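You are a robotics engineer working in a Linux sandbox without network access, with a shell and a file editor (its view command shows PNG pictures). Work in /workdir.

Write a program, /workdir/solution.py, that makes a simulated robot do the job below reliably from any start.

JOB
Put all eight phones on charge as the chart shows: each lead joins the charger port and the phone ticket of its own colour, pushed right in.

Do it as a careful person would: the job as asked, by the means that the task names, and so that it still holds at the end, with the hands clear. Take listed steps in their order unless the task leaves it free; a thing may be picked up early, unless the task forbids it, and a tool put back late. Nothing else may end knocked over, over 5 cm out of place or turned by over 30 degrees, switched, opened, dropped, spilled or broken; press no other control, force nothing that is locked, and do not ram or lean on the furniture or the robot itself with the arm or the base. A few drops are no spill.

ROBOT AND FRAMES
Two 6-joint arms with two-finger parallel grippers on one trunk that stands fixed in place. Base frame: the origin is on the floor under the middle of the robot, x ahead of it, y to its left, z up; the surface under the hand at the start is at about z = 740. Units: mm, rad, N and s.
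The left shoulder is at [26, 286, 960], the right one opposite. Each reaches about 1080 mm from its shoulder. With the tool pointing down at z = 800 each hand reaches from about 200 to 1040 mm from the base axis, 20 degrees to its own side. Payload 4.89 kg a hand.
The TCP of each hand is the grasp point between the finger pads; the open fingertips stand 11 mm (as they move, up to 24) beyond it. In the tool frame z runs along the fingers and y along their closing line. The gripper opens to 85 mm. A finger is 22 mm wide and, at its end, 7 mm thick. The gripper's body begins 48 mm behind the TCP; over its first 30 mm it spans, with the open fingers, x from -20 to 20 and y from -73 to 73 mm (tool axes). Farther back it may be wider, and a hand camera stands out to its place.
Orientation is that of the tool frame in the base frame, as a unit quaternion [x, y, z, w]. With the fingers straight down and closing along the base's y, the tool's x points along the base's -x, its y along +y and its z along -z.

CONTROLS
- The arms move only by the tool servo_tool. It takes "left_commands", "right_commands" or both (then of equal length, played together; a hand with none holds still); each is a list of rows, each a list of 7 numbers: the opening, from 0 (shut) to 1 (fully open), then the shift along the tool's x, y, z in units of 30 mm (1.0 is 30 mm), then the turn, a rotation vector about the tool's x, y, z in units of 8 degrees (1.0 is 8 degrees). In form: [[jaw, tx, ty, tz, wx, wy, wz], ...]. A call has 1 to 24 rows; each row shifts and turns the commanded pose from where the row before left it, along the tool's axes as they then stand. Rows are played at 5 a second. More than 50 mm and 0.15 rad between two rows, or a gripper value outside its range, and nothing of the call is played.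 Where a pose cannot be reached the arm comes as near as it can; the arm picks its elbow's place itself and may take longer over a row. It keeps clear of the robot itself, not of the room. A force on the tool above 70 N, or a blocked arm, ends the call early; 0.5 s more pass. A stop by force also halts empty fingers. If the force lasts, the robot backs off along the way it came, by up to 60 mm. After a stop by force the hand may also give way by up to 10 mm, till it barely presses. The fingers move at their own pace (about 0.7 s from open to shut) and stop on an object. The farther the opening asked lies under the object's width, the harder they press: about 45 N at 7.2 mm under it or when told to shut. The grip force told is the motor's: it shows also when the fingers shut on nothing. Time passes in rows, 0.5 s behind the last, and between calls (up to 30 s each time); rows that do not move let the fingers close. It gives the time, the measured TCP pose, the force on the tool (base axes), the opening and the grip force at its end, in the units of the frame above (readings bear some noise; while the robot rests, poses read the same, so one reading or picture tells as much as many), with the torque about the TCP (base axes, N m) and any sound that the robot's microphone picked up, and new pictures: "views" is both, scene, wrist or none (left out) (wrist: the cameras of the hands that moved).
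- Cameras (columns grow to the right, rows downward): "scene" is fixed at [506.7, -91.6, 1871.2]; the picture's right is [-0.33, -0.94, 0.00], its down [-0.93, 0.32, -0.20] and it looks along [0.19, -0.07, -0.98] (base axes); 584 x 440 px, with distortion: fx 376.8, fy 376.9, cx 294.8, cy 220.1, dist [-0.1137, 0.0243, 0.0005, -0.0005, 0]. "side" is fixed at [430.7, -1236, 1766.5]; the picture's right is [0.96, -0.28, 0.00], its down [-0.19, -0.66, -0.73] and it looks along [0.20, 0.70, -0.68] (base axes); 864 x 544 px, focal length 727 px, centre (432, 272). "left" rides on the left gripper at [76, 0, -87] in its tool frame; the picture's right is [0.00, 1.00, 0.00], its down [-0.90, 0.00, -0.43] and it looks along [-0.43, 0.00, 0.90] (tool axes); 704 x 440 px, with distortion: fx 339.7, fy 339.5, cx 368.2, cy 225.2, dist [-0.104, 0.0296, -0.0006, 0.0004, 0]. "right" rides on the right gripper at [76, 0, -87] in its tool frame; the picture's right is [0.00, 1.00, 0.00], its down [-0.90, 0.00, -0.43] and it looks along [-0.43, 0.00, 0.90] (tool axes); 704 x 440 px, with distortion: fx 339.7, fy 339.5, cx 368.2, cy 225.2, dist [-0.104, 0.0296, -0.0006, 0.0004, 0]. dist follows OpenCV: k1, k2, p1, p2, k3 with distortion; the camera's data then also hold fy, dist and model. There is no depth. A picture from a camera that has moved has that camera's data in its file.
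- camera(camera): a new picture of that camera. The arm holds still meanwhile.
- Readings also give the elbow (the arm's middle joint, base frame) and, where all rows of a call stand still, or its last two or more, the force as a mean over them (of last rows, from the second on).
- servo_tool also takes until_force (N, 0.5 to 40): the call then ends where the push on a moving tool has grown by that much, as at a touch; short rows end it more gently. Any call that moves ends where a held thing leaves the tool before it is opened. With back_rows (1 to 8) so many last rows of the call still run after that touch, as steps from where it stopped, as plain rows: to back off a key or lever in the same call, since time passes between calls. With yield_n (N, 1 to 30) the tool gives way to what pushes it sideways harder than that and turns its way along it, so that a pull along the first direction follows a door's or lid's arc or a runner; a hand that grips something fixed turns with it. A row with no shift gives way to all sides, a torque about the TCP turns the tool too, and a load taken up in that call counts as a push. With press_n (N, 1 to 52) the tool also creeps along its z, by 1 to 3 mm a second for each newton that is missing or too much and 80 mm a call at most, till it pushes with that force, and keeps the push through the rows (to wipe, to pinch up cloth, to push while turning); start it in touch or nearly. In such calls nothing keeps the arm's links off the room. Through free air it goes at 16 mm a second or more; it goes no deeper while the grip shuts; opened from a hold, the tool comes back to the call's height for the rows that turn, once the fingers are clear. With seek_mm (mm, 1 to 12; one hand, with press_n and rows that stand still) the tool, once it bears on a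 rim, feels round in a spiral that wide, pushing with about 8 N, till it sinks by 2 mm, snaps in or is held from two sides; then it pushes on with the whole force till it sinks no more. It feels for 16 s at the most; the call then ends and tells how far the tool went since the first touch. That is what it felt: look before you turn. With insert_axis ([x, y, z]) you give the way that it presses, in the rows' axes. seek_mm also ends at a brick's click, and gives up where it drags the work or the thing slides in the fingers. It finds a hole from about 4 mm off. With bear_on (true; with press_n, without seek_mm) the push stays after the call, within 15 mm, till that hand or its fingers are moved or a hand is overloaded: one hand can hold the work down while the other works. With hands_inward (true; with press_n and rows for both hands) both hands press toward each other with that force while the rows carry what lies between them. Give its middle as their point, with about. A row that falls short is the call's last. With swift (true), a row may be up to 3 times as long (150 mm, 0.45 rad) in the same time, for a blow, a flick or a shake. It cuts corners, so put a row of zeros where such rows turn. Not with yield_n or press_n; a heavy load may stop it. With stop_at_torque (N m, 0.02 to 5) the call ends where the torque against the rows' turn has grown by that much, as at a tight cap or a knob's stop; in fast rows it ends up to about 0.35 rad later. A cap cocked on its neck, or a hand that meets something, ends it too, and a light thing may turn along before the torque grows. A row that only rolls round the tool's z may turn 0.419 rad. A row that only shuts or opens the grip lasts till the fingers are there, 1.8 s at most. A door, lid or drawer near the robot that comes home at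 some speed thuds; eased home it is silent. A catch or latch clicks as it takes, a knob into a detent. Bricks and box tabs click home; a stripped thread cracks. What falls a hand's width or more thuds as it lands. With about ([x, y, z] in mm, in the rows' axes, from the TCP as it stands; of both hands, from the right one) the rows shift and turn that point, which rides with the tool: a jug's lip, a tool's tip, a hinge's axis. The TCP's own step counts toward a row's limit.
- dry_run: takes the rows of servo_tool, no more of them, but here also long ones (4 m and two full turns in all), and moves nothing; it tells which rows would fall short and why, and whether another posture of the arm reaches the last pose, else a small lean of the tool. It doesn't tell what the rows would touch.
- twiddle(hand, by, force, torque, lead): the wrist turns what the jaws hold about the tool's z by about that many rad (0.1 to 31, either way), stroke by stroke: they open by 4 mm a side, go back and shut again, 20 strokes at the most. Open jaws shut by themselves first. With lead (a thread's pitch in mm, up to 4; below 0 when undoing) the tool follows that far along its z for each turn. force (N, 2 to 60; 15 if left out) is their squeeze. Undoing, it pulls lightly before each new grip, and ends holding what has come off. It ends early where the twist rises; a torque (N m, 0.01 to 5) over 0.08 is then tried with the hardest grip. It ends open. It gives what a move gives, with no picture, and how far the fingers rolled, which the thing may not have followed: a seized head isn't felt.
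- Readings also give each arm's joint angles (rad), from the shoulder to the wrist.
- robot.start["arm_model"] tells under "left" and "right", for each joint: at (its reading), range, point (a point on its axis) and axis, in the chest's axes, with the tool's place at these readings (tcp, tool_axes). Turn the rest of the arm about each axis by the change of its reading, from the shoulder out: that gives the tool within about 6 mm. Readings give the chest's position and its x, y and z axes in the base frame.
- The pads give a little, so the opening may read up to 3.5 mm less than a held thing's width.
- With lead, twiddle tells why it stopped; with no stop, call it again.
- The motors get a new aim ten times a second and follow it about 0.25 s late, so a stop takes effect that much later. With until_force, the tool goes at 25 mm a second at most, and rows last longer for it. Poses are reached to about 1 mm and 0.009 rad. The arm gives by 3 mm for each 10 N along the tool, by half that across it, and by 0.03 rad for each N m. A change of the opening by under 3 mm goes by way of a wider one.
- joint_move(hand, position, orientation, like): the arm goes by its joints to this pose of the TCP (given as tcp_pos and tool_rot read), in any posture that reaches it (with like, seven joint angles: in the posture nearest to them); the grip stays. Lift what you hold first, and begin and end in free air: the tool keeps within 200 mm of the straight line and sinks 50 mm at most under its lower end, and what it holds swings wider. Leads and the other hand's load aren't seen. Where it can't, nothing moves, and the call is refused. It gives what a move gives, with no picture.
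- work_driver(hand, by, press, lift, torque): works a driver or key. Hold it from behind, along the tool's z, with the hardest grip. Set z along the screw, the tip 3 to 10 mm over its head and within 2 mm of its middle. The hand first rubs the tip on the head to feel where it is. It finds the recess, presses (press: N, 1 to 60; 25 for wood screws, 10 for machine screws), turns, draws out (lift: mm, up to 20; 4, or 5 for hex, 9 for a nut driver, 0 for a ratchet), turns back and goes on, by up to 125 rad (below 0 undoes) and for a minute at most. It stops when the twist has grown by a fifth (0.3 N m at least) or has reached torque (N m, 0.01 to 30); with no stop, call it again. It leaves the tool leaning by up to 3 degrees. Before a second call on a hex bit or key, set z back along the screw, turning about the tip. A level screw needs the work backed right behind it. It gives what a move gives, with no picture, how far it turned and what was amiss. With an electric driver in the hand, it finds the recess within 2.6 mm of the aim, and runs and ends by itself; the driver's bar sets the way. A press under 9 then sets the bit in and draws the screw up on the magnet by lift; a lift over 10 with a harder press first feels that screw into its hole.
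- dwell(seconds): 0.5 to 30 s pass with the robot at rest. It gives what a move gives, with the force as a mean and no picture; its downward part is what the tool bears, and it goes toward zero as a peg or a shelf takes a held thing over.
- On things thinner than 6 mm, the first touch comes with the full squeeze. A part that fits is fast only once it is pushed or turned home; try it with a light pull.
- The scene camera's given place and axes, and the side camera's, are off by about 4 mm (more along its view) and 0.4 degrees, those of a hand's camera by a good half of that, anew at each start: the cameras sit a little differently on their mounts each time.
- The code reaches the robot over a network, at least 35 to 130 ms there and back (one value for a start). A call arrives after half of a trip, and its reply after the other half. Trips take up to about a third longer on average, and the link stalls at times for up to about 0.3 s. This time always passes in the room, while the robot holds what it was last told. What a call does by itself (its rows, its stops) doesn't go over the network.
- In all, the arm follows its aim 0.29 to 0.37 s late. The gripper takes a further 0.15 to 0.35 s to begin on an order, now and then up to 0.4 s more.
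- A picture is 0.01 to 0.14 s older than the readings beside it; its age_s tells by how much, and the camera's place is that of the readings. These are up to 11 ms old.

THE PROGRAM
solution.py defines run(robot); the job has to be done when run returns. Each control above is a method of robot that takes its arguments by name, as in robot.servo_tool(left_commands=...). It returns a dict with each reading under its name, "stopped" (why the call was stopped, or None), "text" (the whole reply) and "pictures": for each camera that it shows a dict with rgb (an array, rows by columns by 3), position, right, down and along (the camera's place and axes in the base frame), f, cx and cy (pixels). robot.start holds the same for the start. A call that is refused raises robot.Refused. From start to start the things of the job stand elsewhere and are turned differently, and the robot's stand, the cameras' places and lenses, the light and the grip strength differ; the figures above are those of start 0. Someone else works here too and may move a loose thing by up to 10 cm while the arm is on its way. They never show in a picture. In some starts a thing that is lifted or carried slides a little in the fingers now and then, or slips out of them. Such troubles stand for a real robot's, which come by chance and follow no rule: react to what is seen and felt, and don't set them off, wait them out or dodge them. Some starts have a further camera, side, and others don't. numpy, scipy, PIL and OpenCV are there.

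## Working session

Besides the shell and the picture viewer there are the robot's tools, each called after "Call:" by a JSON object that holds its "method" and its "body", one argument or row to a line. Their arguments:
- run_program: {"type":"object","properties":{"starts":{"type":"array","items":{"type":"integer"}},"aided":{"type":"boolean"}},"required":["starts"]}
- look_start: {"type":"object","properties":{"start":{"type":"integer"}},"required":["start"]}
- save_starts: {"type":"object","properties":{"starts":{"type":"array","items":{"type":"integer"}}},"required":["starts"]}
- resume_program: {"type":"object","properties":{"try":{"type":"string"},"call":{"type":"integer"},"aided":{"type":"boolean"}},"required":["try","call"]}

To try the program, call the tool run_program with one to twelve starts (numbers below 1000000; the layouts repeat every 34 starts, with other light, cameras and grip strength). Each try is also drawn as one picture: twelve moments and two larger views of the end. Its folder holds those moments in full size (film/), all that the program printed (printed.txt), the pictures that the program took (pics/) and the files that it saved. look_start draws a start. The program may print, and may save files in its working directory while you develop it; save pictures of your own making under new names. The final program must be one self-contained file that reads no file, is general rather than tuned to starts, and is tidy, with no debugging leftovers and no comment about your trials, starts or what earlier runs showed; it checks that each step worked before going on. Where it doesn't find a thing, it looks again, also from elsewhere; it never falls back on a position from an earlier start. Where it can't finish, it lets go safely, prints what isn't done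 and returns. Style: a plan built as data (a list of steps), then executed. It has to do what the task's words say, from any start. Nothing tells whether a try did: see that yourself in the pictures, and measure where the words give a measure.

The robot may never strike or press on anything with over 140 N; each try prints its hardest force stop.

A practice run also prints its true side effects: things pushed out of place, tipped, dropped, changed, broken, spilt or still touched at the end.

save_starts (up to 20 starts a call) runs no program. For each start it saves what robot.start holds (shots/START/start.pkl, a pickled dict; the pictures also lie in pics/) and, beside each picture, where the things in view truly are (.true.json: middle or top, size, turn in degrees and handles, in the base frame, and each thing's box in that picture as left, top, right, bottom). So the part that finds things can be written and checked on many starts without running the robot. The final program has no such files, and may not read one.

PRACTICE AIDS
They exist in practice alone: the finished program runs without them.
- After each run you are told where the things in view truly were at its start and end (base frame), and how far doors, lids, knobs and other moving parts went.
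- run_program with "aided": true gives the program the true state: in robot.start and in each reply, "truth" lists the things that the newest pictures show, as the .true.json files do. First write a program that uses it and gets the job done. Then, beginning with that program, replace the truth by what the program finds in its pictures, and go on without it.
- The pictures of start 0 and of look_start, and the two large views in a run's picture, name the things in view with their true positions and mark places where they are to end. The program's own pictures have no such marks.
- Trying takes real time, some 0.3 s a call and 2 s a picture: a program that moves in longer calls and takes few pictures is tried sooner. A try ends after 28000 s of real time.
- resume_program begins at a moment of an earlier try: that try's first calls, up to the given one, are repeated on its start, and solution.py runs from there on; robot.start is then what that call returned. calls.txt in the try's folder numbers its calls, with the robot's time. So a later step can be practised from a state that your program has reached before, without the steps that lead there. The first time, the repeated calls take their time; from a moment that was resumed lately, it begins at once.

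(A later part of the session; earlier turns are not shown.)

```bash
cd /workdir && sed -n 1,420p dev/p5_job.py
```

```text
# ---------------------------------------------------------------- the job

# Hand poses (x, y, height, heading, lean) for pictures, in the site's frame.
CHARGER_VIEWS = {"left": ((-70, 230, 150, -50, 10), (30, 230, 135, -10, 30), (-60, 130, 135, 20, 25)),
                 "right": ((-60, 60, 135, -40, 10), (30, 110, 135, 0, 30), (30, -30, 135, 0, 30),
                           (30, -200, 135, 0, 30), (-60, -120, 135, 45, 10))}
TABLE_VIEWS = ((-40, -380, 280), (-170, -400, 310), (-170, -130, 310), (-170, 130, 310), (-170, 400, 310), (-40, 380, 280))
FAR_VIEWS = ((-190, 600, 280), (-190, -600, 280), (20, 120, 280), (20, -120, 280))
PLUG_VIEWS = tuple((45, y, 175) for y in (235, 140, 45, -50, -145, -240))
SEARCH = ((0, 0), (0, 0), (0, 1.7), (0, -1.7), (1.7, 0), (-1.7, 0), (0, 3.4), (0, -3.4))   # sideways and up, at a socket
FRONT_GRIP = -6.0       # the fingers' middle behind the front face of a plug that is to be handed over
ENDS = ("charger", "phone")
OTHER_END = dict(zip(ENDS, ENDS[::-1]))

Load = namedtuple("Load", "arm hold colour end lay")    # a lead in a hand; lay is the pose that the plug had


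class Job:
    """What is known of the table, and the moves that work on it."""

    def __init__(self, robot):
        self.robot = robot
        self.sounds = []
        self.arms = [Arm(robot, hand, self.sounds) for hand in HANDS]   # the one at work comes first
        self.site = self.map = None
        self.sockets = {}       # this and the next eight go by plug, which is (colour, end)
        self.expected = {}      # where it was last seen or left
        self.sighted = {}       # as the last survey showed it, and not yet looked for
        self.seated = set()
        self.silent = set()     # seated, but it didn't click
        self.doubtful = set()   # seated, but it doesn't look right in
        self.presses = Counter()    # how often it was pushed again since it was seated
        self.stuck = set()      # can't be taken where it lies
        self.missed = set()     # didn't find its socket
        self.sides = {}         # this and the rest go by colour; the side that the lead bends to
        self.landings = {colour: [] for colour in COLOURS}
        self.moves = Counter()
        self.setbacks = Counter()

    def loc(self, pose):  #D
        return None if pose is None else np.r_[self.site.to_local(pose[:3]) + [0, 0, 30], pose[3:]]  #D

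    def unfinished(self):
        return [colour for colour in COLOURS if any((colour, end) not in self.seated for end in ENDS)]

    def loose(self):
        return [colour for colour in COLOURS if all((colour, end) not in self.seated for end in ENDS)]

    def heard(self, word, since=0):
        return any(word in sound for sound in self.sounds[since:])

    def note_seated(self, colour, end):
        socket = self.sockets[colour, end]
        shape = SHAPES[socket.kind]
        half = np.array([0, shape.width / 2, shape.thick / 2])
        self.site.boxes[colour, end] = socket.place + np.array([[-shape.length - SLEEVE[0], 0, 0] - half, half])
        self.expected[colour, end] = self.site.to_base(socket.place)
        self.seated.add((colour, end))

    def note_unseated(self, colour, end):
        del self.site.boxes[colour, end]
        self.presses[colour, end] = 0
        for plugs in (self.seated, self.silent, self.doubtful):
            plugs.discard((colour, end))

    # ------------------------------------------------------------ getting about

    def partner(self, arm):
        return next(other for other in self.arms if other is not arm)

    def rest(self, arm):
        if np.linalg.norm(arm.pose[:3] - arm.rest[:3]) > 20:
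            arm.travel(arm.rest, self.site.table + TRAVEL_HEIGHT)
        self.arms.sort(key=lambda each: each is arm)

    def travel(self, arm, pose):
        """Takes an empty hand to a pose, with the other one out of its way."""
        self.rest(self.partner(arm))
        arm.travel(pose, self.site.table + TRAVEL_HEIGHT)

    def look_from(self, *place):
        """A picture by the arm at work, or by the other if that gets much nearer to the place."""
        pose = self.site.pose(*place)

        def shortfall(arm):
            return np.linalg.norm(arm.nearest(pose)[:2] - pose[:2]) + (0 if arm is self.arms[0] else 35)

        arm = min(self.arms, key=shortfall)
        self.travel(arm, pose)
        return arm.look()

    def home_of(self, socket):
        """The pose of a plug that is right in."""
        return np.r_[self.site.to_base(socket.place), self.site.heading, 0, 0]

    def held_at(self, hold, x, y, height, heading=0.0):
        """The hand's pose with the held plug at that place of the site."""
        return hand_for(self.site.pose(x, y, height, heading), hold)

    def where(self, load):
        """The held plug's x, y, height and heading in the site."""
        plug = plug_in_hand(load.arm.pose, load.hold)
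        return np.r_[self.site.to_local(plug[:3]) + PORT_HEIGHT * UP, plug[3] - self.site.heading]

    def carry(self, load, *places, step=35.0, **options):
        load.arm.go(*[self.held_at(load.hold, *place) for place in places], step=step, **options)

    def lean_for(self, arm, socket):
        """The least lean with which the arm gets a plug into the socket, or None."""
        home = self.home_of(socket._replace(place=socket.place + [6, 0, 0]))
        return next((lean for lean in (0, 6, 12, 18) if arm.reaches(raised(hand_for(home, hold_at(lean)), 15))), None)

    def awkwardness(self, arm, plug, socket):
        """How badly an arm is placed to get a plug to a socket; under 20 is no trouble."""
        lean = self.lean_for(self.partner(arm) if on_edge(plug) else arm, socket)
        hold = hold_at(0, back=FRONT_GRIP) if on_edge(plug) else hold_at(lean or 0)
        pose = raised(arm.unwound(hand_for(plug, hold)), 40)
        short = np.abs(arm.nearest(pose) - pose)
        return 100 * short[:2].sum() + 2 * short[3] + (60 if lean is None else lean)

    def arm_to_take(self, plug, socket):
        return min(self.arms, key=lambda arm: self.awkwardness(arm, plug, socket))

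    # ------------------------------------------------------------ looking

    def locate_charger(self):
        """Finds the charger roughly, from the first pictures or else from new ones."""
        pictures = self.robot.start["pictures"]
        table = self.robot.start["chest position"][2] - 220
        site = spot_charger([View(pictures[name]) for name in ("left", "right", "scene")], table) if self.site is None else None
        self.site = Site(self.arms[0].shoulder[0] + 680, 0, table + PORT_HEIGHT, 0)
        site = site or spot_charger([self.look_from(40, y, 330) for y in (300, 0, -300)], table)
        if site is None:
            raise Trouble("the charger wasn't found")
        self.site = site

    def measure_sockets(self):
        """Measures the charger, the hands' cameras and the phones from close by."""
        views = {}
        for arm in sorted(self.arms, key=lambda each: each.hand):
            views[arm.hand] = []
            for place in CHARGER_VIEWS[arm.hand]:
                self.travel(arm, self.site.pose(*place))
                views[arm.hand].append(arm.look())
        site, mounts, agree = fit_charger(views, self.site)
        log('site', site.origin, site.heading, agree, mounts)  #D
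        if agree < 0.5:
            raise Trouble("the charger's labels weren't seen clearly")
        phones = {}
        for colour in COLOURS:
            phones[colour] = find_phone(views["left"] + views["right"], site, colour, phones.values())
        for arm in self.arms:
            arm.mount = mounts[arm.hand]
        for colour in COLOURS:
            self.sockets[colour, "charger"] = Socket(np.array([0.0, port_y(colour), 0.0]), "usb")
            self.sockets[colour, "phone"] = phones[colour]
        self.site, self.map = site, TableMap(site)

    def measure_phone(self, colour):
        """Measures one phone's socket anew."""
        self.missed.discard((colour, "phone"))
        socket = self.sockets[colour, "phone"]
        views = [self.look_from(30, socket.place[1] + aside, 135, 0, 30) for aside in (45, -45)]
        socket, contrast = fit_socket(views, self.site, socket, (8, 8, 1))
        log('refit', self.sockets[colour, "phone"].place, socket.place, contrast)  #D
        if contrast > 0.8:
            self.sockets[colour, "phone"] = socket

    def survey_leads(self):
        """Maps the leads, and notes where the USB plugs of the loose ones seem to lie."""
        views = [self.look_from(*place) for place in TABLE_VIEWS[::1 if self.arms[0].hand == "right" else -1]]
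        self.map.update(views)
        for colour in self.loose():
            course = self.map.course(colour)
            middle = self.site.to_base(course.mean(0) if len(course) else np.zeros(3))
            found = []
            for view in sorted(views, key=lambda view: np.linalg.norm(view.place - middle)):
                if all(sighting.score < 0.8 for sighting in found):
                    found += spot_plugs(view, self.site, colour, "usb")
            if found:
                sighting = self.sighted[colour, "charger"] = max(found, key=lambda each: each.score)
                self.sides.setdefault(colour, self.map.bend_side(colour, self.site.local_pose(sighting.pose)))
        log('survey', {c: np.r_[self.loc(s.pose)[[0, 1, 3]], s.score, self.sides[c]] for (c, _), s in self.sighted.items()})  #D

    def inspect_plugs(self):
        """Looks whether the seated plugs are all there and right in."""
        if self.heard("pop"):
            self.presses.clear()
        self.sounds.clear()
        views = [self.look_from(*place) for place in PLUG_VIEWS]
        self.doubtful = {plug for plug in self.seated
                         if not looks_seated(views, plug[0], self.sockets[plug].kind, self.home_of(self.sockets[plug]))}

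    def sightings(self, colour, end):
        """Where the plug may be: where it was seen or left, then wherever new pictures show it."""
        kind = self.sockets[colour, end].kind
        if (colour, end) in self.sighted:
            sighting = self.sighted.pop((colour, end))
            self.expected[colour, end] = sighting.pose[:3]
            yield sighting
        x, y, _ = self.site.to_local(self.expected.get((colour, end), self.site.to_base([-165, port_y(colour), 0])))
        places = sorted(TABLE_VIEWS + FAR_VIEWS, key=lambda place: np.hypot(place[0] - x, place[1] - y))
        places = places if colour in self.loose() else [(-40, y, 260)] + places[:2]
        for index, place in enumerate([(min(x, 0) + 15, y, 230)] + places):
            found = spot_plugs(self.look_from(*place), self.site, colour, kind)
            yield from [sighting for sighting in found[:2] if sighting.score > (0.45 if index < 2 else 0.55)]

    def is_other_end(self, views, colour, end, sighting):
        """Whether the lead's other plug explains a sighting better."""
        if sighting.score > 0.85 or colour not in self.loose():
            return False
        kind, middle = self.sockets[colour, OTHER_END[end]].kind, middle_of(sighting.pose, self.sockets[colour, end].kind)
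        other = measure_plug(views, self.site, colour, kind, middle, 8)
        log('rival', self.loc(other.pose), other.score)  #D
        return other.score > sighting.score and np.linalg.norm((middle_of(other.pose, kind) - middle)[:2]) < 8

    def find(self, colour, end):
        """Brings a hand over the plug; gives the plug's pose and the close pictures of it."""
        socket = self.sockets[colour, end]
        tried = []
        for rough in self.sightings(colour, end):
            near = middle_of(rough.pose, socket.kind)
            if sum(np.linalg.norm(near - other) < 12 for other in tried) > (rough.score > 0.7):
                continue
            tried.append(near)
            arm = self.arm_to_take(rough.pose, socket)
            arm.opening = SHAPES[socket.kind].width + 10
            above = arm.unwound(np.r_[near[:2], self.site.table + TRAVEL_HEIGHT, rough.pose[3], 0, 0])
            views = []
            for ahead, aside in ((0, 40), (12, -30)):
                self.travel(arm, np.r_[placed(above, [ahead, aside, 0]), above[3:]])
                views.append(arm.look())
            plug, agree = measure_plug(views, self.site, colour, socket.kind, near)
            log('sight', arm.hand, self.loc(rough.pose), rough.score, '->', self.loc(plug), agree)  #D
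            if agree > 0.3 and self.is_other_end(views, colour, end, Sighting(plug, agree)):
                continue
            if agree > 0.3:
                self.expected[colour, end] = plug[:3]
            if agree > 0.5:
                return plug, views
        raise Stuck("the plug wasn't found")

    # ------------------------------------------------------------ choosing
    # A lead that is lifted from under a finished one tears that out. So no lead is plugged in while
    # another lies where its loop will be; if there is no other way, one of them is set aside first.

    def in_loop(self, colour, places):
        """Which of the places lie where that lead's loop will be."""
        low, high = sorted(self.sockets[colour, end].place[1] for end in ENDS)
        return (places[..., 0] > -LOOP_ROOM[0]) & (np.abs(places[..., 1] - (low + high) / 2) < (high - low) / 2 + LOOP_ROOM[1])

    def blockers(self, colour):
        """The loose leads that lie where that lead's loop will be."""
        return {other for other in self.loose() if other != colour and self.moves[other] < 3
                and self.in_loop(colour, self.map.course(other)).sum() > 8}

    def staleness(self, colour, spot):
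        """What speaks against a spot where that lead's phone plug has lain before."""
        return sum(80 * np.exp(-np.sum((spot - earlier) ** 2) / 50 ** 2) for earlier in self.landings[colour])

    def landing_spots(self, colour):
        """Places (x, y) for the phone plug to land while the USB plug goes to its port.

        With them come their own costs, and what each other lead adds to these.
        """
        side, socket = self.sides.get(colour, 1.0), self.sockets[colour, "phone"]
        spots, costs = [], []
        for angle, reach in product(range(-50, 51, 5), STRETCH + np.array([-15, 0, 15])):
            way = attitude(180 - angle)[:2, 0]
            spot = [0, port_y(colour)] + reach * way
            if spot[0] > TABLE_FRONT + 38:
                plug = self.site.pose(*spot, 4, 180 - angle - (CURL - 15) * side)
                cost = self.awkwardness(self.arm_to_take(plug, socket), plug, socket)
                costs.append(cost + self.staleness(colour, spot) + 0.4 * abs(angle - 25 * side) + 0.3 * abs(reach - STRETCH))
                spots.append([spot, spot - 45 * way])
        spots = np.array(spots)
        added = {other: self.map.at(self.map.clutter([other]), spots) @ [150, 50] for other in self.loose() if other != colour}
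        return spots[:, 0], np.array(costs), added

    def lifting_cost(self, colour, other):
        """How much speaks against lifting a lead while another still lies there."""
        cost = 130 * self.map.lies_over(other, colour) + 15 * self.setbacks[colour]
        if (colour, "charger") in self.sighted:
            plug = self.site.local_pose(self.sighted[colour, "charger"].pose)
            cost += min(150, self.map.area(other, plug, (-32, -4), (-22, 22)))
        return cost

    def plugging_cost(self, colour, other):
        """How much a lead's loop will be in the way at another's port."""
        port, phone = port_y(colour), self.sockets[colour, "phone"].place[1]
        low, high = sorted((port, phone))
        return 20 * (low - 15 < port_y(other) < high + 15) + 15 * (abs(port_y(other) - phone) < 15)

    def order(self, colours):
        """The loose leads in the order in which they get least in each other's way, each with whether it is set aside."""
        pairs = [(colour, other) for colour in colours for other in colours if other != colour]
        lifting = {pair: self.lifting_cost(*pair) for pair in pairs}
        blockers = {colour: self.blockers(colour) for colour in colours}
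        landing = {colour: self.landing_spots(colour)[1:] for colour in colours}

        @cache
        def best(left):
            options = []
            for colour in sorted(left):
                others, (costs, added) = left - {colour}, landing[colour]
                aside = bool(blockers[colour] & others)
                cost, order = best(others)
                cost += sum(lifting[colour, other] for other in others)
                if aside:
                    cost += 110 + 200 * self.moves[colour]
                else:
                    cost += sum(self.plugging_cost(colour, other) for other in others)
                    cost += 0.6 * (sum((added[other] for other in others), costs).min() - costs.min())
                options.append((cost, ((colour, aside),) + order))
            return min(options, default=(0, ()))

        log('order', best(frozenset(colours)), {c[:3]: [] for c in ()}, {c + '<' + ','.join(sorted(o[:3] for o in b)) for c, b in blockers.items() if b}, [(a[:3], b[:3], int(v)) for (a, b), v in lifting.items() if v > 60])  #D
        return best(frozenset(colours))[1]

    def first_usable(self, load, options):
        """The first of the options (cost, x, y, heading) where the held plug can be laid and then taken to its socket."""
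        socket, best = self.sockets[load.colour, load.end], (np.inf, None)
        for cost, *place in sorted(options):
            plug = self.site.pose(*place[:2], 4, place[2]) + [0, 0, 0, 0, 0, load.lay[5]]
            if cost < best[0] and load.arm.attains(self.held_at(load.hold, *place[:2], 40, place[2])):
                awkward = self.awkwardness(self.arm_to_take(plug, socket), plug, socket)
                best = min(best, (cost + (awkward if awkward < 20 else 1000 + awkward), place), key=lambda option: option[0])
        if best[1] is None:
            raise Trouble("there is no place to lay the lead")
        log('place', np.array(best[1]), float(best[0]))  #D
        return best[1]

    def clear_strip(self, load):
        """The place (x, y, heading) for the held end of a loose lead that is to lie in the open."""
        clutter = self.map.clutter([other for other in COLOURS if other != load.colour])
        side, options = self.sides.get(load.colour, 1.0), []
        for heading in range(-165, 166, 15):
            axes = attitude(heading)[:2, :2]
            nears = level_grid((-235, 60), (-590, 591), 0.0, 20.0)[..., :2].reshape(-1, 2)
            courses = nears[:, None] + LAID * [1, side] @ axes.T
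            x, y = courses[..., 0], np.abs(courses[..., 1])
            room = np.minimum(x - TABLE_FRONT, TABLE_SIDE - y) - [10, 35, 30, 15, 5, 15, 45, 60]
            loops = np.any([self.in_loop(colour, courses + [12, 0]) for colour in COLOURS], 0)
            costs = self.map.at(clutter, courses) @ [40, 150, 100, 50, 50, 50, 60, 100] + 8 * (y < 330).sum(1)
            costs += 0.05 * abs(heading - self.where(load)[3]) + 0.02 * y[:, 1]
            for index in np.flatnonzero((room > 0).all(1) & (x < 80).all(1) & ~loops.any(1)):
                over = courses[index, -1] - axes @ np.multiply(HANG, [1, side])
                if load.arm.reaches(self.held_at(load.hold, *over, TOUCH_HEIGHT + 50, heading)):
                    options.append((costs[index], *nears[index], heading))
        return self.first_usable(load, options)

    def clear_spot(self, load):
        """The place (x, y, heading) for the held end of a lead that is fast at its other end."""
        clutter = self.map.clutter([other for other in COLOURS if other != load.colour])
        anchor = self.sockets[load.colour, OTHER_END[load.end]].place[:2] - [57, 0]
        *lay, _, heading, _, _ = self.site.local_pose(load.lay)
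        options = []
        for x, y, turn in product(np.arange(TABLE_FRONT + 43, -120, 20), anchor[1] + np.arange(-260, 261, 20), (0, 30, -30, 60, -60)):
            course = [x, y] - np.outer([0, 25, 57], attitude(heading + turn)[:2, 0])
            if 110 < np.linalg.norm(course[2] - anchor) < 230:
                cost = self.map.at(clutter, course) @ [100, 100, 30] + 0.2 * np.linalg.norm(course[0] - lay) + 0.3 * abs(turn)
                options.append((cost + self.staleness(load.colour, course[0]), x, y, heading + turn))
        place = self.first_usable(load, options)
        self.landings[load.colour].append(np.array(place[:2]))
        return place

    def way_down(self, view, colour):
        """How far beside a port the fingers best come down, to miss the cables that run over it."""
        grid = level_grid((-42, -4), (-28, 28.5), 20.0, 1.0)
        cables = leads_through([view], self.site.to_base(grid + [0, port_y(colour), 0]),
                               [other for other in COLOURS if other != colour])
        return min((0, 9, -9, 17, -17), key=lambda aside: cables[np.abs(grid[..., 1] - aside) < 17].sum() + abs(aside))

    # ------------------------------------------------------------ taking and leaving

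    def plan_grip(self, arm, plug, kind, views, least_lean, backs):
        """The hand's pose and opening that best keep the fingers clear of other leads, and how much is in their way."""
        half = upright_sides(kind, plug) / 2
        if not -35 < plug[4] < 25:
            raise Stuck("the plug stands askew")
        over_table = placed(plug, [-max(backs[0], 3), 0, 0])[2] - self.site.table
        grid = level_grid((-34, 20), (-26, 26.5), over_table - 2, 1.0)
        x, y = grid[..., 0], grid[..., 1]
        things = crowding(views, placed(np.r_[plug[:2], self.site.table, plug[3], 0, 0], grid), (kind, plug))
        lean = float(np.clip(-plug[4], least_lean, 18))
        best_roll, options = float(np.clip(tilt_of(plug) / (4 if on_edge(plug) else 2), -20, 20)), []
        for back, left, right, roll in product(backs, (5.0, 3.5, 2.5), (5.0, 3.5, 2.5), best_roll + np.array([0, 6, -6, 10, -10])):
            tilts = np.abs(np.sin(np.radians([plug[4] + lean, roll])))
            depth = min(6.0, over_table - 0.8 - tilts @ [FINGER_WIDTH / 2, half + max(left, right) + FINGER_THICK])
            wished = rolled(hand_for(plug, hold_at(lean, depth, back)), plug, roll)
            pose = np.r_[placed(wished, [0, (left - right) / 2, 0]), arm.nearest(wished)[3:]]
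            skew = FINGER_WIDTH / 2 * abs(np.sin(np.radians(pose[3] - wished[3])))
            opening = 2 * (half + skew) + left + right
            if arm.reaches(pose) and self.site.room_round(placed(pose, gripper_hull(opening))) > 2:
                outer = half + skew + FINGER_THICK + 1
                swept = (np.abs(x + back) <= FINGER_WIDTH / 2 + 1) & (np.abs(y) > half)
                crowd = things[swept & (y <= outer + left) & (y >= -outer - right)].sum()
                options.append((crowd + back - 2 * (left + right) + 5 * abs(roll - best_roll), pose, opening, crowd))
        if not options:
            raise Stuck("there is no room to grip the plug")
        return min(options, key=lambda option: option[0])[1:]

    def plan_pinch(self, views, colour, near):
        """The arm, pose and opening for pinching a lead's cable in a clear place not far from a spot."""
        centre = np.r_[near[:2], self.site.table + 2, 0, 0, 0]
        things = crowding(views, placed(centre, level_grid((-200, 200), (-200, 200), 0.0, 1.5)))
        options = []
        for stretch, skew in product(cable_stretches(views, self.site, colour, near), (0, 20, -20, 40, -40)):
            distance = np.linalg.norm(stretch[:2] - near[:2])
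            opening = 14 + FINGER_WIDTH * np.tan(np.radians(abs(skew)))
            pose = stretch + [0, 0, 0, skew, 0, 0]
            pose[2] = max(stretch[2] - 6, self.site.table + 0.6) + FINGER_REACH
            swept = level_grid((-12, 12.1), (-opening / 2 - 8, opening / 2 + 8.1), 0.0, 1.5)
            beside = np.abs(swept @ attitude(-skew)[:, 1]) > 4.5
            crowd = 2.25 * sample(things, (placed(pose, swept) - centre[:3] + 200)[..., 1::-1] / 1.5)[beside].sum()
            cost = 2 * crowd + abs(distance - 50) + abs(skew) + 2 * (stretch[2] - self.site.table)
            options.append((cost, pose, opening, crowd))
        for cost, pose, opening, crowd in sorted(options, key=lambda option: option[0]):
```

```bash
cd /workdir && sed -n 420,830p dev/p5_job.py
```

```text
        for cost, pose, opening, crowd in sorted(options, key=lambda option: option[0]):
            if self.site.room_round(placed(pose, gripper_hull(opening))) > 3:
                for arm in self.arms:
                    pose = arm.unwound(pose)
                    if arm.attains(raised(pose, 30)):
                        log('pinch', arm.hand, self.loc(pose), opening, 'cost', cost, crowd, len(options))  #D
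                        return arm, pose, opening
        raise Trouble("the cable can't be pinched")

    def reach_down(self, arm, pose, opening, slack=3.2, shut_to=0):
        """Lowers the open fingers to a pose and shuts them; gives the width of what they hold."""
        arm.opening = opening
        self.travel(arm, raised(pose, 14))
        arm.move(pose, step=3, until_force=5)
        log('down', arm.pose - pose, arm.read('contact_force'), bool(arm.reading['stopped']))  #D
        if arm.pose[2] - pose[2] > slack:
            raise Stuck("something is in the fingers' way")
        width = arm.grip(shut_to)
        log('width', width, arm.read('contact_force'))  #D
        return width

    def take_tilted(self, arm, kind, plug, pose, opening):
        """Presses a tilted plug flat on the table in a light grip, and grips it so; gives its new pose and the width."""
        self.reach_down(arm, pose, opening, shut_to=SHAPES[kind].width - 1.5)
        level = rolled(arm.pose, plug, -arm.pose[5])
        arm.move(level, turn=3, rest=0)
        arm.look()  #D
        log('unrolled', arm.read('grip_width'), arm.read('grip_force'), self.loc(arm.pose))  #D
        arm.move(raised(level, -14), step=1.5, until_force=20)
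        log('pressed', arm.read('grip_width'), arm.read('grip_force'), arm.read('contact_force'), self.loc(arm.pose))  #D
        return resting_poses(self.site, kind, plug)[0], arm.grip(0)

    def take(self, arm, colour, end, plug, views, least_lean=0, backs=(GRIP_BACK, GRIP_BACK + 2)):
        """Grips a plug where it lies."""
        kind, bold, plug = self.sockets[colour, end].kind, self.setbacks[colour] >= 3, arm.unwound(plug)
        pose, opening, crowd = self.plan_grip(arm, plug, kind, views, least_lean, backs)
        log('grip', arm.hand, self.loc(pose), opening, crowd)  #D
        if crowd > 120 and not bold:
            raise Stuck("other leads crowd the plug")
        lowest = placed(plug, solids(kind)[0])[:, 2].min() - self.site.table
        may_level = lowest < 1.5 and abs(plug[4]) < 10 and not on_edge(plug) and kind != "round"
        if may_level and abs(tilt_of(plug)) > 9:
            plug, width = self.take_tilted(arm, kind, plug, pose, opening)
        else:
            width = self.reach_down(arm, pose, opening)
            if may_level and 0.7 < width - SHAPES[kind].width < 2.4:
                arm.grip(opening)
                plug, width = self.take_tilted(arm, kind, plug, raised(pose, 3.2), opening)
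        log('taken', width, arm.read('contact_force'), self.loc(arm.pose))  #D
        if width < 2:
            raise Trouble("the fingers shut on nothing")
        if not -1.5 < width - upright_sides(kind, plug) < (3.9 if kind == "round" and (bold or crowd < 10) else 1.1):
            raise Stuck(f"the fingers shut to {width:.1f} mm")
        hand = arm.pose
        hold = Hold((plug[:3] - hand[:3]) @ attitude(*hand[3:]) * [1, 0, 1], hand[4] - plug[4])
        return Load(arm, hold, colour, end, np.r_[plug[:5], 90 * on_edge(plug)])

    def take_seated(self, colour, end):
        """Grips a plug in its socket."""
        socket = self.sockets[colour, end]
        home = self.home_of(socket)
        arm = self.arm_to_take(home, socket)
        hold = hold_at(self.lean_for(arm, socket), back=GRIP_BACK + 2)
        if self.reach_down(arm, hand_for(home, hold), SHAPES[socket.kind].width + 8) < 6:
            self.note_unseated(colour, end)
            raise Trouble("the plug has left its socket")
        return Load(arm, hold, colour, end, home)

    def meeting_poses(self, load, hold):
        """Poses for the giving and the taking hand, square to each other round the plug's axis."""
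        giver, taker = load.arm, self.partner(load.arm)
        if load.colour in self.loose():
            places = [(-150, y, FLIGHT_HEIGHT) for y in sorted(range(-300, 301, 50), key=abs)]
        else:
            anchor = self.sockets[load.colour, OTHER_END[load.end]].place[1]
            places = [(-110, anchor + giver.side * aside, 170) for aside in (40, 80, 120, 160, 0, -40, -80)]
        for place in places:
            plug = self.site.pose(*place)
            giving = rolled(hand_for(plug, load.hold), plug, -45 * giver.side)
            taking = rolled(hand_for(plug, hold), plug, 45 * giver.side)
            if giver.stretch(giving)[0] > 25 and taker.stretch(taking)[0] > 25:
                return giving, taking
        raise Trouble("the hands can't meet")

    def hand_over(self, load):
        """Passes a plug that stood on its edge to the other hand, which takes it by its narrow sides."""
        giver, taker, socket = load.arm, self.partner(load.arm), self.sockets[load.colour, load.end]
        width, hold = SHAPES[socket.kind].width, hold_at(self.lean_for(taker, socket), 4.0, GRIP_BACK + 2.5)
        giving, taking = self.meeting_poses(load, hold)
        giver.go(giving, step=35)
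        giver.go(giving, rest=2)
        giver.look()  #D
        if giver.read("grip_width") < SHAPES[socket.kind].thick - 2:
            raise Trouble("the plug slipped from the fingers")
        taker.opening = width + 14
        taker.go(backed(taking, 110), backed(taking, 22))
        taker.look()  #D
        arrived = taker.move(taking, step=4, until_force=6)
        log('meet', taker.pose - taking, arrived)  #D
        if not (arrived and abs(taker.grip(0) - width) < 1.5):
            log('width', taker.read('grip_width'))  #D
            self.withdraw(taker)
            raise Trouble("the other hand missed the plug")
        log('width', taker.read('grip_width'), taker.read('contact_force'))  #D
        self.withdraw(giver)
        return load._replace(arm=taker, hold=hold, lay=taker.unwound(load.lay))

    def withdraw(self, arm):
        """Takes a hand off the plug that the other one holds."""
        arm.grip(float(arm.read("grip_width")) + 10)
        arm.go(backed(arm.pose, 30), backed(arm.pose, 110), step=25)
        self.rest(arm)

    def check_hold(self, load):
        """Makes sure by feel and by sight that the plug sits in the fingers as it did."""
        arm, kind = load.arm, self.sockets[load.colour, load.end].kind
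        if arm.read("grip_width") < SHAPES[kind].width - 2:
            raise Trouble("the plug slipped in the fingers")
        thought = plug_in_hand(arm.pose, load.hold)
        seen, agree = fit_plug([arm.look()], load.colour, kind, thought, (3, 1, 2, 1, 6, 1), (6.0, 4.0, 2.5, 1.5))
        log('hold', load.hold.offset, load.hold.lean, 'seen', (seen[:3] - thought[:3]) @ attitude(*thought[3:]), seen[3:] - thought[3:], agree)  #D
        if agree > 0.6 and (np.linalg.norm(seen[:3] - thought[:3]) > 6 or abs(seen[4] - thought[4]) > 9):
            raise Trouble("the plug slid in the fingers")

    def set_down(self, load, x, y, heading):
        """Lowers the held end till it rests, and lets it go."""
        height = 4 + 3 * on_edge(load.lay)
        self.carry(load, (x, y, height + 30, heading), (x, y, height + 12, heading))
        load.arm.move(self.held_at(load.hold, x, y, height + 0.5, heading), step=4, until_force=5)
        self.expected[load.colour, load.end] = plug_in_hand(load.arm.pose, load.hold)[:3]
        self.let_go()

    def let_go(self):
        """Opens the fingers a little and lifts them clear."""
        for arm in self.arms:
            if arm.opening == 0:
                arm.grip(float(arm.read("grip_width")) + 8)
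            if self.site and arm.pose[2] < self.site.table + TRAVEL_HEIGHT - 20:
                arm.move(raised(arm.pose, self.site.table + TRAVEL_HEIGHT - arm.pose[2]), step=30)

    # ------------------------------------------------------------ carrying
    # A loose lead is lifted till it hangs free and is laid down stretched, so it neither twists nor sweeps others along.

    def lift(self, load):
        x, y, height, heading = self.where(load)
        loose = load.colour in self.loose()
        if height < (FLIGHT_HEIGHT if loose else 110) - 20:
            self.carry(load, (x, y, FLIGHT_HEIGHT if loose else 110, heading), step=45 if loose else 35, rest=0)
        if loose:
            self.map.leads[load.colour][:] = 0
            self.stuck -= set(product(self.loose(), ENDS))

    def land(self, load, spot, goal, heading=0.0):
        """Sets the hanging plug down at a spot, and brings the held one part of the way to a goal."""
        over = spot - attitude(heading)[:2, :2] @ np.multiply(HANG, [1, self.sides.get(load.colour, 1.0)])
        self.carry(load, (*over, FLIGHT_HEIGHT, heading), step=45, rest=5)
        self.carry(load, (*over, TOUCH_HEIGHT, heading), (*(0.3 * over + 0.7 * goal), 205, heading))
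        self.expected[load.colour, OTHER_END[load.end]] = self.site.to_base([*spot, 4 - PORT_HEIGHT])

    def crest(self, load, heading):
        """The top of the way between a socket and the table, for a plug that lies with that heading and is fast at its other end."""
        return -110, self.sockets[load.colour, OTHER_END[load.end]].place[1] + np.clip(heading, -70, 70), 180, 0.3 * heading

    def lay_down(self, load):
        """Lays the held lead in a clear place."""
        self.lift(load)
        if load.colour in self.loose():
            x, y, heading = self.clear_strip(load)
            self.land(load, [x, y] - STRETCH * attitude(heading)[:2, 0], np.array([x, y]), heading)
        else:
            x, y, heading = self.clear_spot(load)
            way = [self.crest(load, heading)] if self.where(load)[0] > -60 else []
            self.carry(load, *way, (x, y, 110, heading), rest=0)
        self.set_down(load, x, y, heading)

    def fly_to_port(self, load):
        """Brings a loose lead's USB plug before its port, leaving the other plug lying in the open behind it."""
        port = port_y(load.colour)
        self.carry(load, (-125, port, FLIGHT_HEIGHT), step=45)
        view = load.arm.look()
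        self.map.update([view])
        if self.blockers(load.colour) and self.setbacks[load.colour] < 2:
            raise Trouble(f"the {min(self.blockers(load.colour))} lead lies where its loop will be")
        spots, costs, added = self.landing_spots(load.colour)
        spot = spots[sum(added.values(), costs).argmin()]
        self.landings[load.colour].append(spot)
        beside = port + self.way_down(view, load.colour)
        log('landing', spot, sum(added.values(), costs).min(), 'side', self.sides.get(load.colour), 'aside', beside - port)  #D
        self.land(load, spot, np.array([-26, port]))
        self.check_hold(load)
        self.carry(load, (-26, beside, 75), (-21, beside, PORT_HEIGHT), rest=0)

    def swing_to_socket(self, load):
        """Brings the free end of a lead before its socket in a high arch."""
        socket = self.sockets[load.colour, load.end]
        x, y, z = socket.place + [-SHAPES[socket.kind].tip, 0, PORT_HEIGHT]
        self.carry(load, self.crest(load, self.where(load)[3]), (x - 30, y, 130))
        self.check_hold(load)
        self.carry(load, (x - 12, y, z + 12), rest=0)

    # ------------------------------------------------------------ pushing

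    def gap(self, load):
        """How far the held plug still has to go."""
        return self.sockets[load.colour, load.end].place[0] - self.where(load)[0]

    def slide(self, load, distance, **options):
        """Moves the held plug along the way in."""
        return load.arm.move(load.arm.pose + distance * np.r_[self.site.axes[:, 0], 0, 0, 0], **options)

    def push(self, load, force, beyond):
        """Pushes with up to that force; tells whether the plug snapped home."""
        since = len(self.sounds)
        self.slide(load, self.gap(load) + beyond, step=1.5, until_force=force)
        log('push', self.gap(load), load.arm.read('contact_force'), self.sounds[since:], bool(load.arm.reading['stopped']))  #D
        return self.heard("snap", since)

    def enter(self, load, aside, up):
        """Lines the tip up in short steps and moves it gently into the socket; tells whether it went in."""
        socket = self.sockets[load.colour, load.end]
        x, y, z = socket.place + [-SHAPES[socket.kind].tip, aside, PORT_HEIGHT + up]
        for before in (7.0, 4.0, 3.0, 2.5):
            self.carry(load, (x - before, y, z), step=12)
            log('ready', (aside, up), self.where(load) - (x - before, y, z, 0))  #D
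            if before < 7 and np.abs(self.where(load)[1:3] - [y, z]).max() < 0.5:
                break
        if (aside, up) == (0, 0): load.arm.look()  #D
        load.arm.move(self.held_at(load.hold, x + 5.5, y, z), step=1.3, until_force=10)
        log('enter', self.where(load) - (x, y, z, 0), load.arm.read('contact_force'), bool(load.arm.reading['stopped']))  #D
        return self.where(load)[0] > x + 2.7

    def push_in(self, load):
        """Feels for the hole and pushes the plug till it snaps home.

        A plug that is part of the way into a phone is left there: drawing it back would draw the phone along.
        """
        plug, since = (load.colour, load.end), len(self.sounds)
        if any(self.enter(load, *offset) for offset in SEARCH):
            if self.heard("snap", since) or self.push(load, 18, 5.5) or self.push(load, 28, 8.0):
                return self.note_seated(*plug)
            if load.end == "phone":
                self.note_seated(*plug)
                self.silent.add(plug)
                raise Trouble("the plug didn't click")
        self.slide(load, self.gap(load) - SHAPES[self.sockets[plug].kind].tip - 8, step=4)
        self.missed.add(plug)
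        raise Trouble("the plug didn't go in")

    def deliver(self, load):
        """Takes the held plug into its socket, or else lays it down again."""
        try:
            self.lift(load)
            if on_edge(load.lay):
                load = self.hand_over(load)
            if load.colour in self.loose():
                self.fly_to_port(load)
            else:
                self.swing_to_socket(load)
            self.push_in(load)
        except Trouble as trouble:
            log('FAILED', trouble)  #D
            if load.arm.read("grip_width") > 1 and (load.colour, load.end) not in self.seated:
                self.lay_down(load)
            raise trouble

    # ------------------------------------------------------------ the steps that move a lead

    def move_plug(self, colour, end, plug, views):
        """Takes a plug with whichever arm gets at it best, and lays it in a clear place."""
        arm = self.arm_to_take(plug * [1, 1, 1, 1, 1, 0], self.sockets[colour, end])
        self.lay_down(self.take(arm, colour, end, plug, views))

    def plug_in(self, colour, end):
        """Finds a plug and takes it into its socket. If no arm can do that from where it lies, it is laid elsewhere first."""
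        socket = self.sockets[colour, end]
        for _ in range(4):
            plug, views = self.find(colour, end)
            arm = self.arm_to_take(plug, socket)
            if self.awkwardness(arm, plug, socket) >= 60:
                self.move_plug(colour, end, plug, views)
            elif on_edge(plug):
                return self.deliver(self.take(arm, colour, end, plug, views, backs=[FRONT_GRIP]))
            else:
                return self.deliver(self.take(arm, colour, end, plug, views, self.lean_for(arm, socket)))
        raise Stuck("no arm gets the plug to its socket")

    def set_aside(self, colour, end):
        self.move_plug(colour, end, *self.find(colour, end))
        self.moves[colour] += 1

    def part_cables(self, colour):
        """Opens the fingers just over a USB plug, to brush aside any cable that is trapped behind it."""
        socket = self.sockets[colour, "charger"]
        arm = self.arm_to_take(self.home_of(socket), socket)
        pose = hand_for(self.home_of(socket), hold_at(0, -SHAPES["usb"].thick / 2 - 1.5, FINGER_WIDTH / 2 + 2))
        arm.opening = 1.0
        self.travel(arm, raised(pose, 24))
        arm.move(pose, step=3, until_force=5)
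        log('part', arm.pose - pose, arm.read('contact_force'))  #D
        arm.look()  #D
        arm.grip(SHAPES["usb"].width + 12)
        arm.look()  #D

    def press_home(self, colour, end):
        """Takes a new grip on a plug that may not be right in, and pushes."""
        self.presses[colour, end] += 1
        if end == "charger":
            self.part_cables(colour)
        if self.push(self.take_seated(colour, end), 28, 11.0):
            self.silent.discard((colour, end))
        if (colour, end) in self.silent:
            raise Trouble("the plug didn't click")

    def land_again(self, colour):
        """Draws the USB plug out and brings it in anew, so that the phone plug comes to lie elsewhere."""
        self.stuck.discard((colour, "phone"))
        load = self.take_seated(colour, "charger")
        if load.arm.read("grip_width") > SHAPES["usb"].width + 1:
            raise Trouble("a cable is caught between the fingers")
        if not self.slide(load, -SHAPES["usb"].tip - 8, step=3, until_force=35):
            raise Trouble("the plug didn't come out")
        self.note_unseated(colour, "charger")
        x, y, _ = self.site.to_local(self.expected[colour, "phone"])
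        self.carry(load, (-30, port_y(colour), 110), (min(x - HANG[0], -60), y, 250), rest=0)
        self.deliver(load)

    def free_lead(self, colour):
        """Takes a loose lead by its cable and lays it in the open."""
        self.stuck.discard((colour, "charger"))
        self.sighted.pop((colour, "charger"), None)
        near = self.expected.get((colour, "charger"), self.site.to_base([-165, port_y(colour), 0]))
        x, y, _ = self.site.to_local(near)
        views = [self.look_from(min(x - 50, -90) + ahead, y + aside, 250) for ahead, aside in ((-50, 0), (30, 65), (30, -65))]
        arm, pose, opening = self.plan_pinch(views, colour, near)
        if not 0.8 < self.reach_down(arm, pose, opening, 4.0) < 14:
            raise Trouble("the fingers missed the cable")
        self.lay_down(Load(arm, hold_at(0, depth=2, back=40), colour, "charger", pose))

    def park(self):
        for arm in list(self.arms):
            self.rest(arm)


# ---------------------------------------------------------------- the plan

Step = namedtuple("Step", "action arguments", defaults=[()])
MOST_ROUNDS = 40
MOST_SETBACKS = 8
MOST_PRESSES = 2


def plan_looking(job):
    """The steps that bring the knowledge of the table up to date."""
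    if not job.sockets:
        return [Step(Job.locate_charger), Step(Job.measure_sockets), Step(Job.survey_leads)]
    plan = [Step(Job.measure_phone, (colour,)) for colour, end in sorted(job.missed) if end == "phone"]
    if job.heard("pop") or job.doubtful or not job.unfinished():
        plan.append(Step(Job.inspect_plugs))
    return plan + [Step(Job.survey_leads)] * bool(job.loose())


def plan_work(job):
    """The steps that remain, up to the first that lays a loose lead elsewhere. Begun leads come first."""
    hopeful = [colour for colour in COLOURS if job.setbacks[colour] < MOST_SETBACKS]
    plan = [Step(Job.press_home, plug) for plug in sorted(job.doubtful | job.silent) if job.presses[plug] < MOST_PRESSES]
    begun = tuple((colour, False) for colour in job.unfinished() if colour in hopeful and colour not in job.loose())
    for index, (colour, aside) in enumerate(begun + job.order([colour for colour in job.loose() if colour in hopeful])):
        if index == 0 and colour in job.loose() and (colour, "charger") in job.stuck:
            return plan + [Step(Job.free_lead, (colour,))]
        if aside:
            return plan + [Step(Job.set_aside, (colour, "charger"))]
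        if (colour, "charger") in job.seated and (colour, "phone") in job.stuck:
            plan.append(Step(Job.land_again, (colour,)))
        plan += [Step(Job.plug_in, (colour, end)) for end in ENDS if (colour, end) not in job.seated]
    return plan


def execute(job, plan):
    """Runs the steps up to the first that fails, freeing the hands after each; tells whether all worked."""
    for action, arguments in plan:
        log('==', action.__name__, *arguments)  #D
        try:
            try:
                action(job, *arguments)
            finally:
                job.let_go()
        except (Trouble, job.robot.Refused) as trouble:
            log('TROUBLE', trouble)  #D
            print(f"{' '.join((action.__name__, *arguments))}: {trouble}")
            job.setbacks.update(arguments[:1])
            if isinstance(trouble, Stuck) and arguments not in job.seated:
                job.stuck.add(arguments)
            return False
    return True


def run(robot):
    robot = Spy(robot)  #D
    job = Job(robot)
    for _ in range(MOST_ROUNDS):
        if execute(job, plan_looking(job)):
            plan = plan_work(job)
            if not plan:
                break
            execute(job, plan)
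    if job.seated: job.look_from(-60, 0, 330)  #D
    execute(job, [Step(Job.park)])
    done = job.seated - job.doubtful - job.silent
    undone = [f"{colour} at the {end}" for colour, end in product(COLOURS, ENDS) if (colour, end) not in done]
    print("Not plugged in: " + ", ".join(undone) if undone else "All eight phones are on charge.")
```

```bash
cd /workdir && ls runs | tail -30 && ls runs/023_start115 && ls runs/023_start115/pics | wc -l && cat dev/tools.py && cat dev/x_debug.py && cat build.sh && cat tmp/ed.py && cat tmp/tr.py && df -h . | tail -1
```

```text
017_start6
017_start9
018_start3
019_start16
020_start101
020_start69
020_start72
020_start73
020_start75
020_start76
020_start78
020_start86
020_start87
020_start88
020_start90
020_start91
021_start78
022_start73
023_start113
023_start114
023_start115
023_start116
023_start119
023_start126
023_start128
023_start130
023_start131
023_start134
023_start73
023_start78
calls.txt
film
film.png
log.pkl
log.txt
pics
printed.txt
solution.py
652
import json,glob,pickle,cv2,numpy as np
def pic(f):
    d=json.load(open(f[:-4]+'.json')); d['rgb']=cv2.imread(f)[...,::-1].copy(); return d
def pics(run,h): return [f for f in sorted(glob.glob(f'{run}/pics/*_{h}.png'),key=lambda f:int(f.split('/')[-1].split('_')[0])) if '/000_' not in f]
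def lib(*parts):
    import types,sys
    m=types.ModuleType('lib'); src=''.join(open(f).read() for f in sorted(glob.glob('/workdir/dev/p[0-9]_*.py')))
    open('/workdir/tmp/lib_all.py','w').write(src); sys.path.insert(0,'/workdir/tmp'); import lib_all; lib_all.log=lambda *a: print('   ',*a) if os.environ.get('V') else None; return lib_all
KIND=dict(red='round',orange='flat',yellow='flat',green='round',blue='flat',purple='round',pink='flat',white='flat')
def truth(s):
    T={}
    for f in glob.glob(f'/workdir/shots/{s}/pics/*.true.json'):
        for t in json.load(open(f))['things']: T[t['name']]=t
    return T
def draw(L,im,v,kind,pose,sc=1,col=(0,255,255),off=(0,0)):
    p,n=L.outline(v,kind,pose)
    for u in (v.project(L.placed(pose,p))-off+.5)*sc-.5: cv2.circle(im,tuple(np.round(u).astype(int)),0 if sc<3 else 1,col,-1)
import re,os
class Run:
    def __init__(s,d,L):
        s.d=d=d if '/' in d else '/workdir/runs/'+d; s.L=L; s.log=pickle.load(open(d+'/log.pkl','rb'))
        fs=[f for f in sorted(glob.glob(d+'/pics/*.png'),key=lambda f:int(f.split('/')[-1].split('_')[0])) if '/000_' not in f]
        s.files=dict(zip([e['n'] for e in s.log if e['call']=='camera'],fs)); s.lines=open(d+'/log.txt').read().split('\n')
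        l=[l for l in s.lines if ' site ' in l]
        if l:
            l=l[-1]; m=re.search(r'site \[(.*?)\] (\S+)',l); s.site=L.Site(*map(float,m[1].split()),float(m[2]))
            s.mounts={h:np.array(re.search(h+r':(\S+)',l)[1].split(','),float) for h in('left','right')}
    def hand(s,n): return s.files[n].split('_')[-1][:-4]
    def view(s,n): return s.L.View(dict(pic(s.files[n]),position=s.L.placed(s.tool(n),s.L.CAMERA_AT)),s.mounts.get(s.hand(n)))
    def before(s,n,k=1): return [m for m in s.files if m<n][-k]
    def tool(s,n):
        h=s.hand(n)
        from scipy.spatial.transform import Rotation
        e=[e for e in s.log[:n] if h+'_tcp_pos' in e][-1]
        return np.r_[e[h+'_tcp_pos'],s.L.angles_of(Rotation.from_quat(e[h+'_tool_rot']).as_matrix()*[-1,1,-1])]
def nums(t): return np.array(t.split(),float)


import time, pickle, traceback
_spy = None
class Spy:
    def __init__(s, robot):
        global _spy
        _spy = s
        s._r = robot; s.start = robot.start; s.Refused = robot.Refused; s.log = []; s.n = 0; s.t0 = time.time(); s.t = 0; s.lines = []; s.pic = 0
    def __getattr__(s, name):
        def call(**k):
            r = getattr(s._r, name)(**k); s.n += 1
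            e = {a: b for a, b in r.items() if a not in ('text', 'pictures')}
            e['call'] = name; e['real'] = time.time() - s.t0; e['args'] = k; e['n'] = s.n
            s.t = r.get('time', s.t)
            if name == 'camera': s.pic = s.n
            s.log.append(e)
            if r.get('heard') and r['heard'] != 'snap': log('HEARD', r['heard'])
            return r
        return call
def _fmt(a):
    if isinstance(a, (float, np.floating)): return '%.2f' % a
    if isinstance(a, np.ndarray): return '[' + ' '.join('%.1f' % v for v in a.ravel()) + ']'
    if isinstance(a, dict): return ' '.join(k + ':' + ','.join('%.3f' % x for x in v) for k, v in a.items())
    return str(a)
def log(*a):
    s = _spy
    line = '%4d p%-4d %4.0fs %4.0fr ' % (s.n, s.pic, s.t, time.time() - s.t0) + ' '.join(map(_fmt, a))
    s.lines.append(line)
_run = run
def run(robot):
    try:
        _run(robot)
    except Exception:
        log(traceback.format_exc()); print(traceback.format_exc()[-600:])
    finally:
        open('log.txt', 'w').write('\n'.join(_spy.lines) + '\n')
        pickle.dump(_spy.log, open('log.pkl', 'wb'))
        print('troubles', sum('TROUBLE' in l for l in _spy.lines), 'real %.0f cpu %.0f' % (time.time() - _spy.t0, time.process_time()))
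#!/bin/bash
cd /workdir
if [ "$1" = final ]; then cat dev/p[0-9]_*.py | grep -v '#D$' > solution.py; else cat dev/p[0-9]_*.py dev/x_debug.py > solution.py; fi
python -m pyflakes solution.py 2>/dev/null; python -c "import solution" && wc -l solution.py
def ed(path, *pairs):
    path='/workdir/dev/'+path; s=open(path).read()
    for old,new in zip(pairs[::2],pairs[1::2]):
        assert s.count(old)==1,(s.count(old),old)
        s=s.replace(old,new)
    open(path,'w').write(s)
import sys,re
# prints the steps that had trouble, briefly;  A=1: all steps;  R=from,to: call range
import os
lo,hi=map(int,os.environ.get('R','0,99999').split(','))
for d in sys.argv[1:]:
    d=d if '/' in d and 'runs' in d else 'runs/'+d.replace('/','_start')
    L=open(d+'/log.txt').read().split('\n'); blocks=[[]]
    for l in L:
        if ' == ' in l: blocks.append([])
        blocks[-1].append(l)
    print('#####',d); ok=[]
    for b in blocks:
        if not b or not b[0].strip() or not lo<=int(b[0].split()[0])<=hi: continue
        if os.environ.get('A') or any(k in l for l in b for k in('TROUBLE','HEARD','Traceback')):
            if ok: print('ok:',' '.join(ok)); ok=[]
            push=[]
            for l in b:
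                l=re.sub(r' +\d+s +\d+r','',l); w=l.split()
                if len(w)<3: continue
                if w[2] in('ready','enter','order','down','survey','costs','FAILED','phone','site','inspect') and not os.environ.get('X'): continue
                if w[2]=='push': push.append(w[3]+('S' if 'snap' in l else '')); continue
                if push: print('      push',' '.join(push)); push=[]
                l=re.sub(r'(\d)\.\d(?=[ \]])',r'\1',l).replace('-0 ','0 ').replace('-0]','0]')
                if w[2]=='hold': l=re.sub(r'hold .*seen','hold',l)
                if w[2]=='width': l=l[:l.index('[')]
                print(re.sub(r'^ *\d+ ','',l)[:int(os.environ.get('W',130))])
            if push: print('      push',' '.join(push))
        elif ' == ' in b[0]:
            w=b[0].split(); ok.append(w[1]+':'+'-'.join([w[5][:4]]*(w[5]!='plug_in')+[x[:3] for x in w[6:]]))
    if ok: print('ok:',' '.join(ok))
/dev/vda        252G  5.7G   76G   7% /
```

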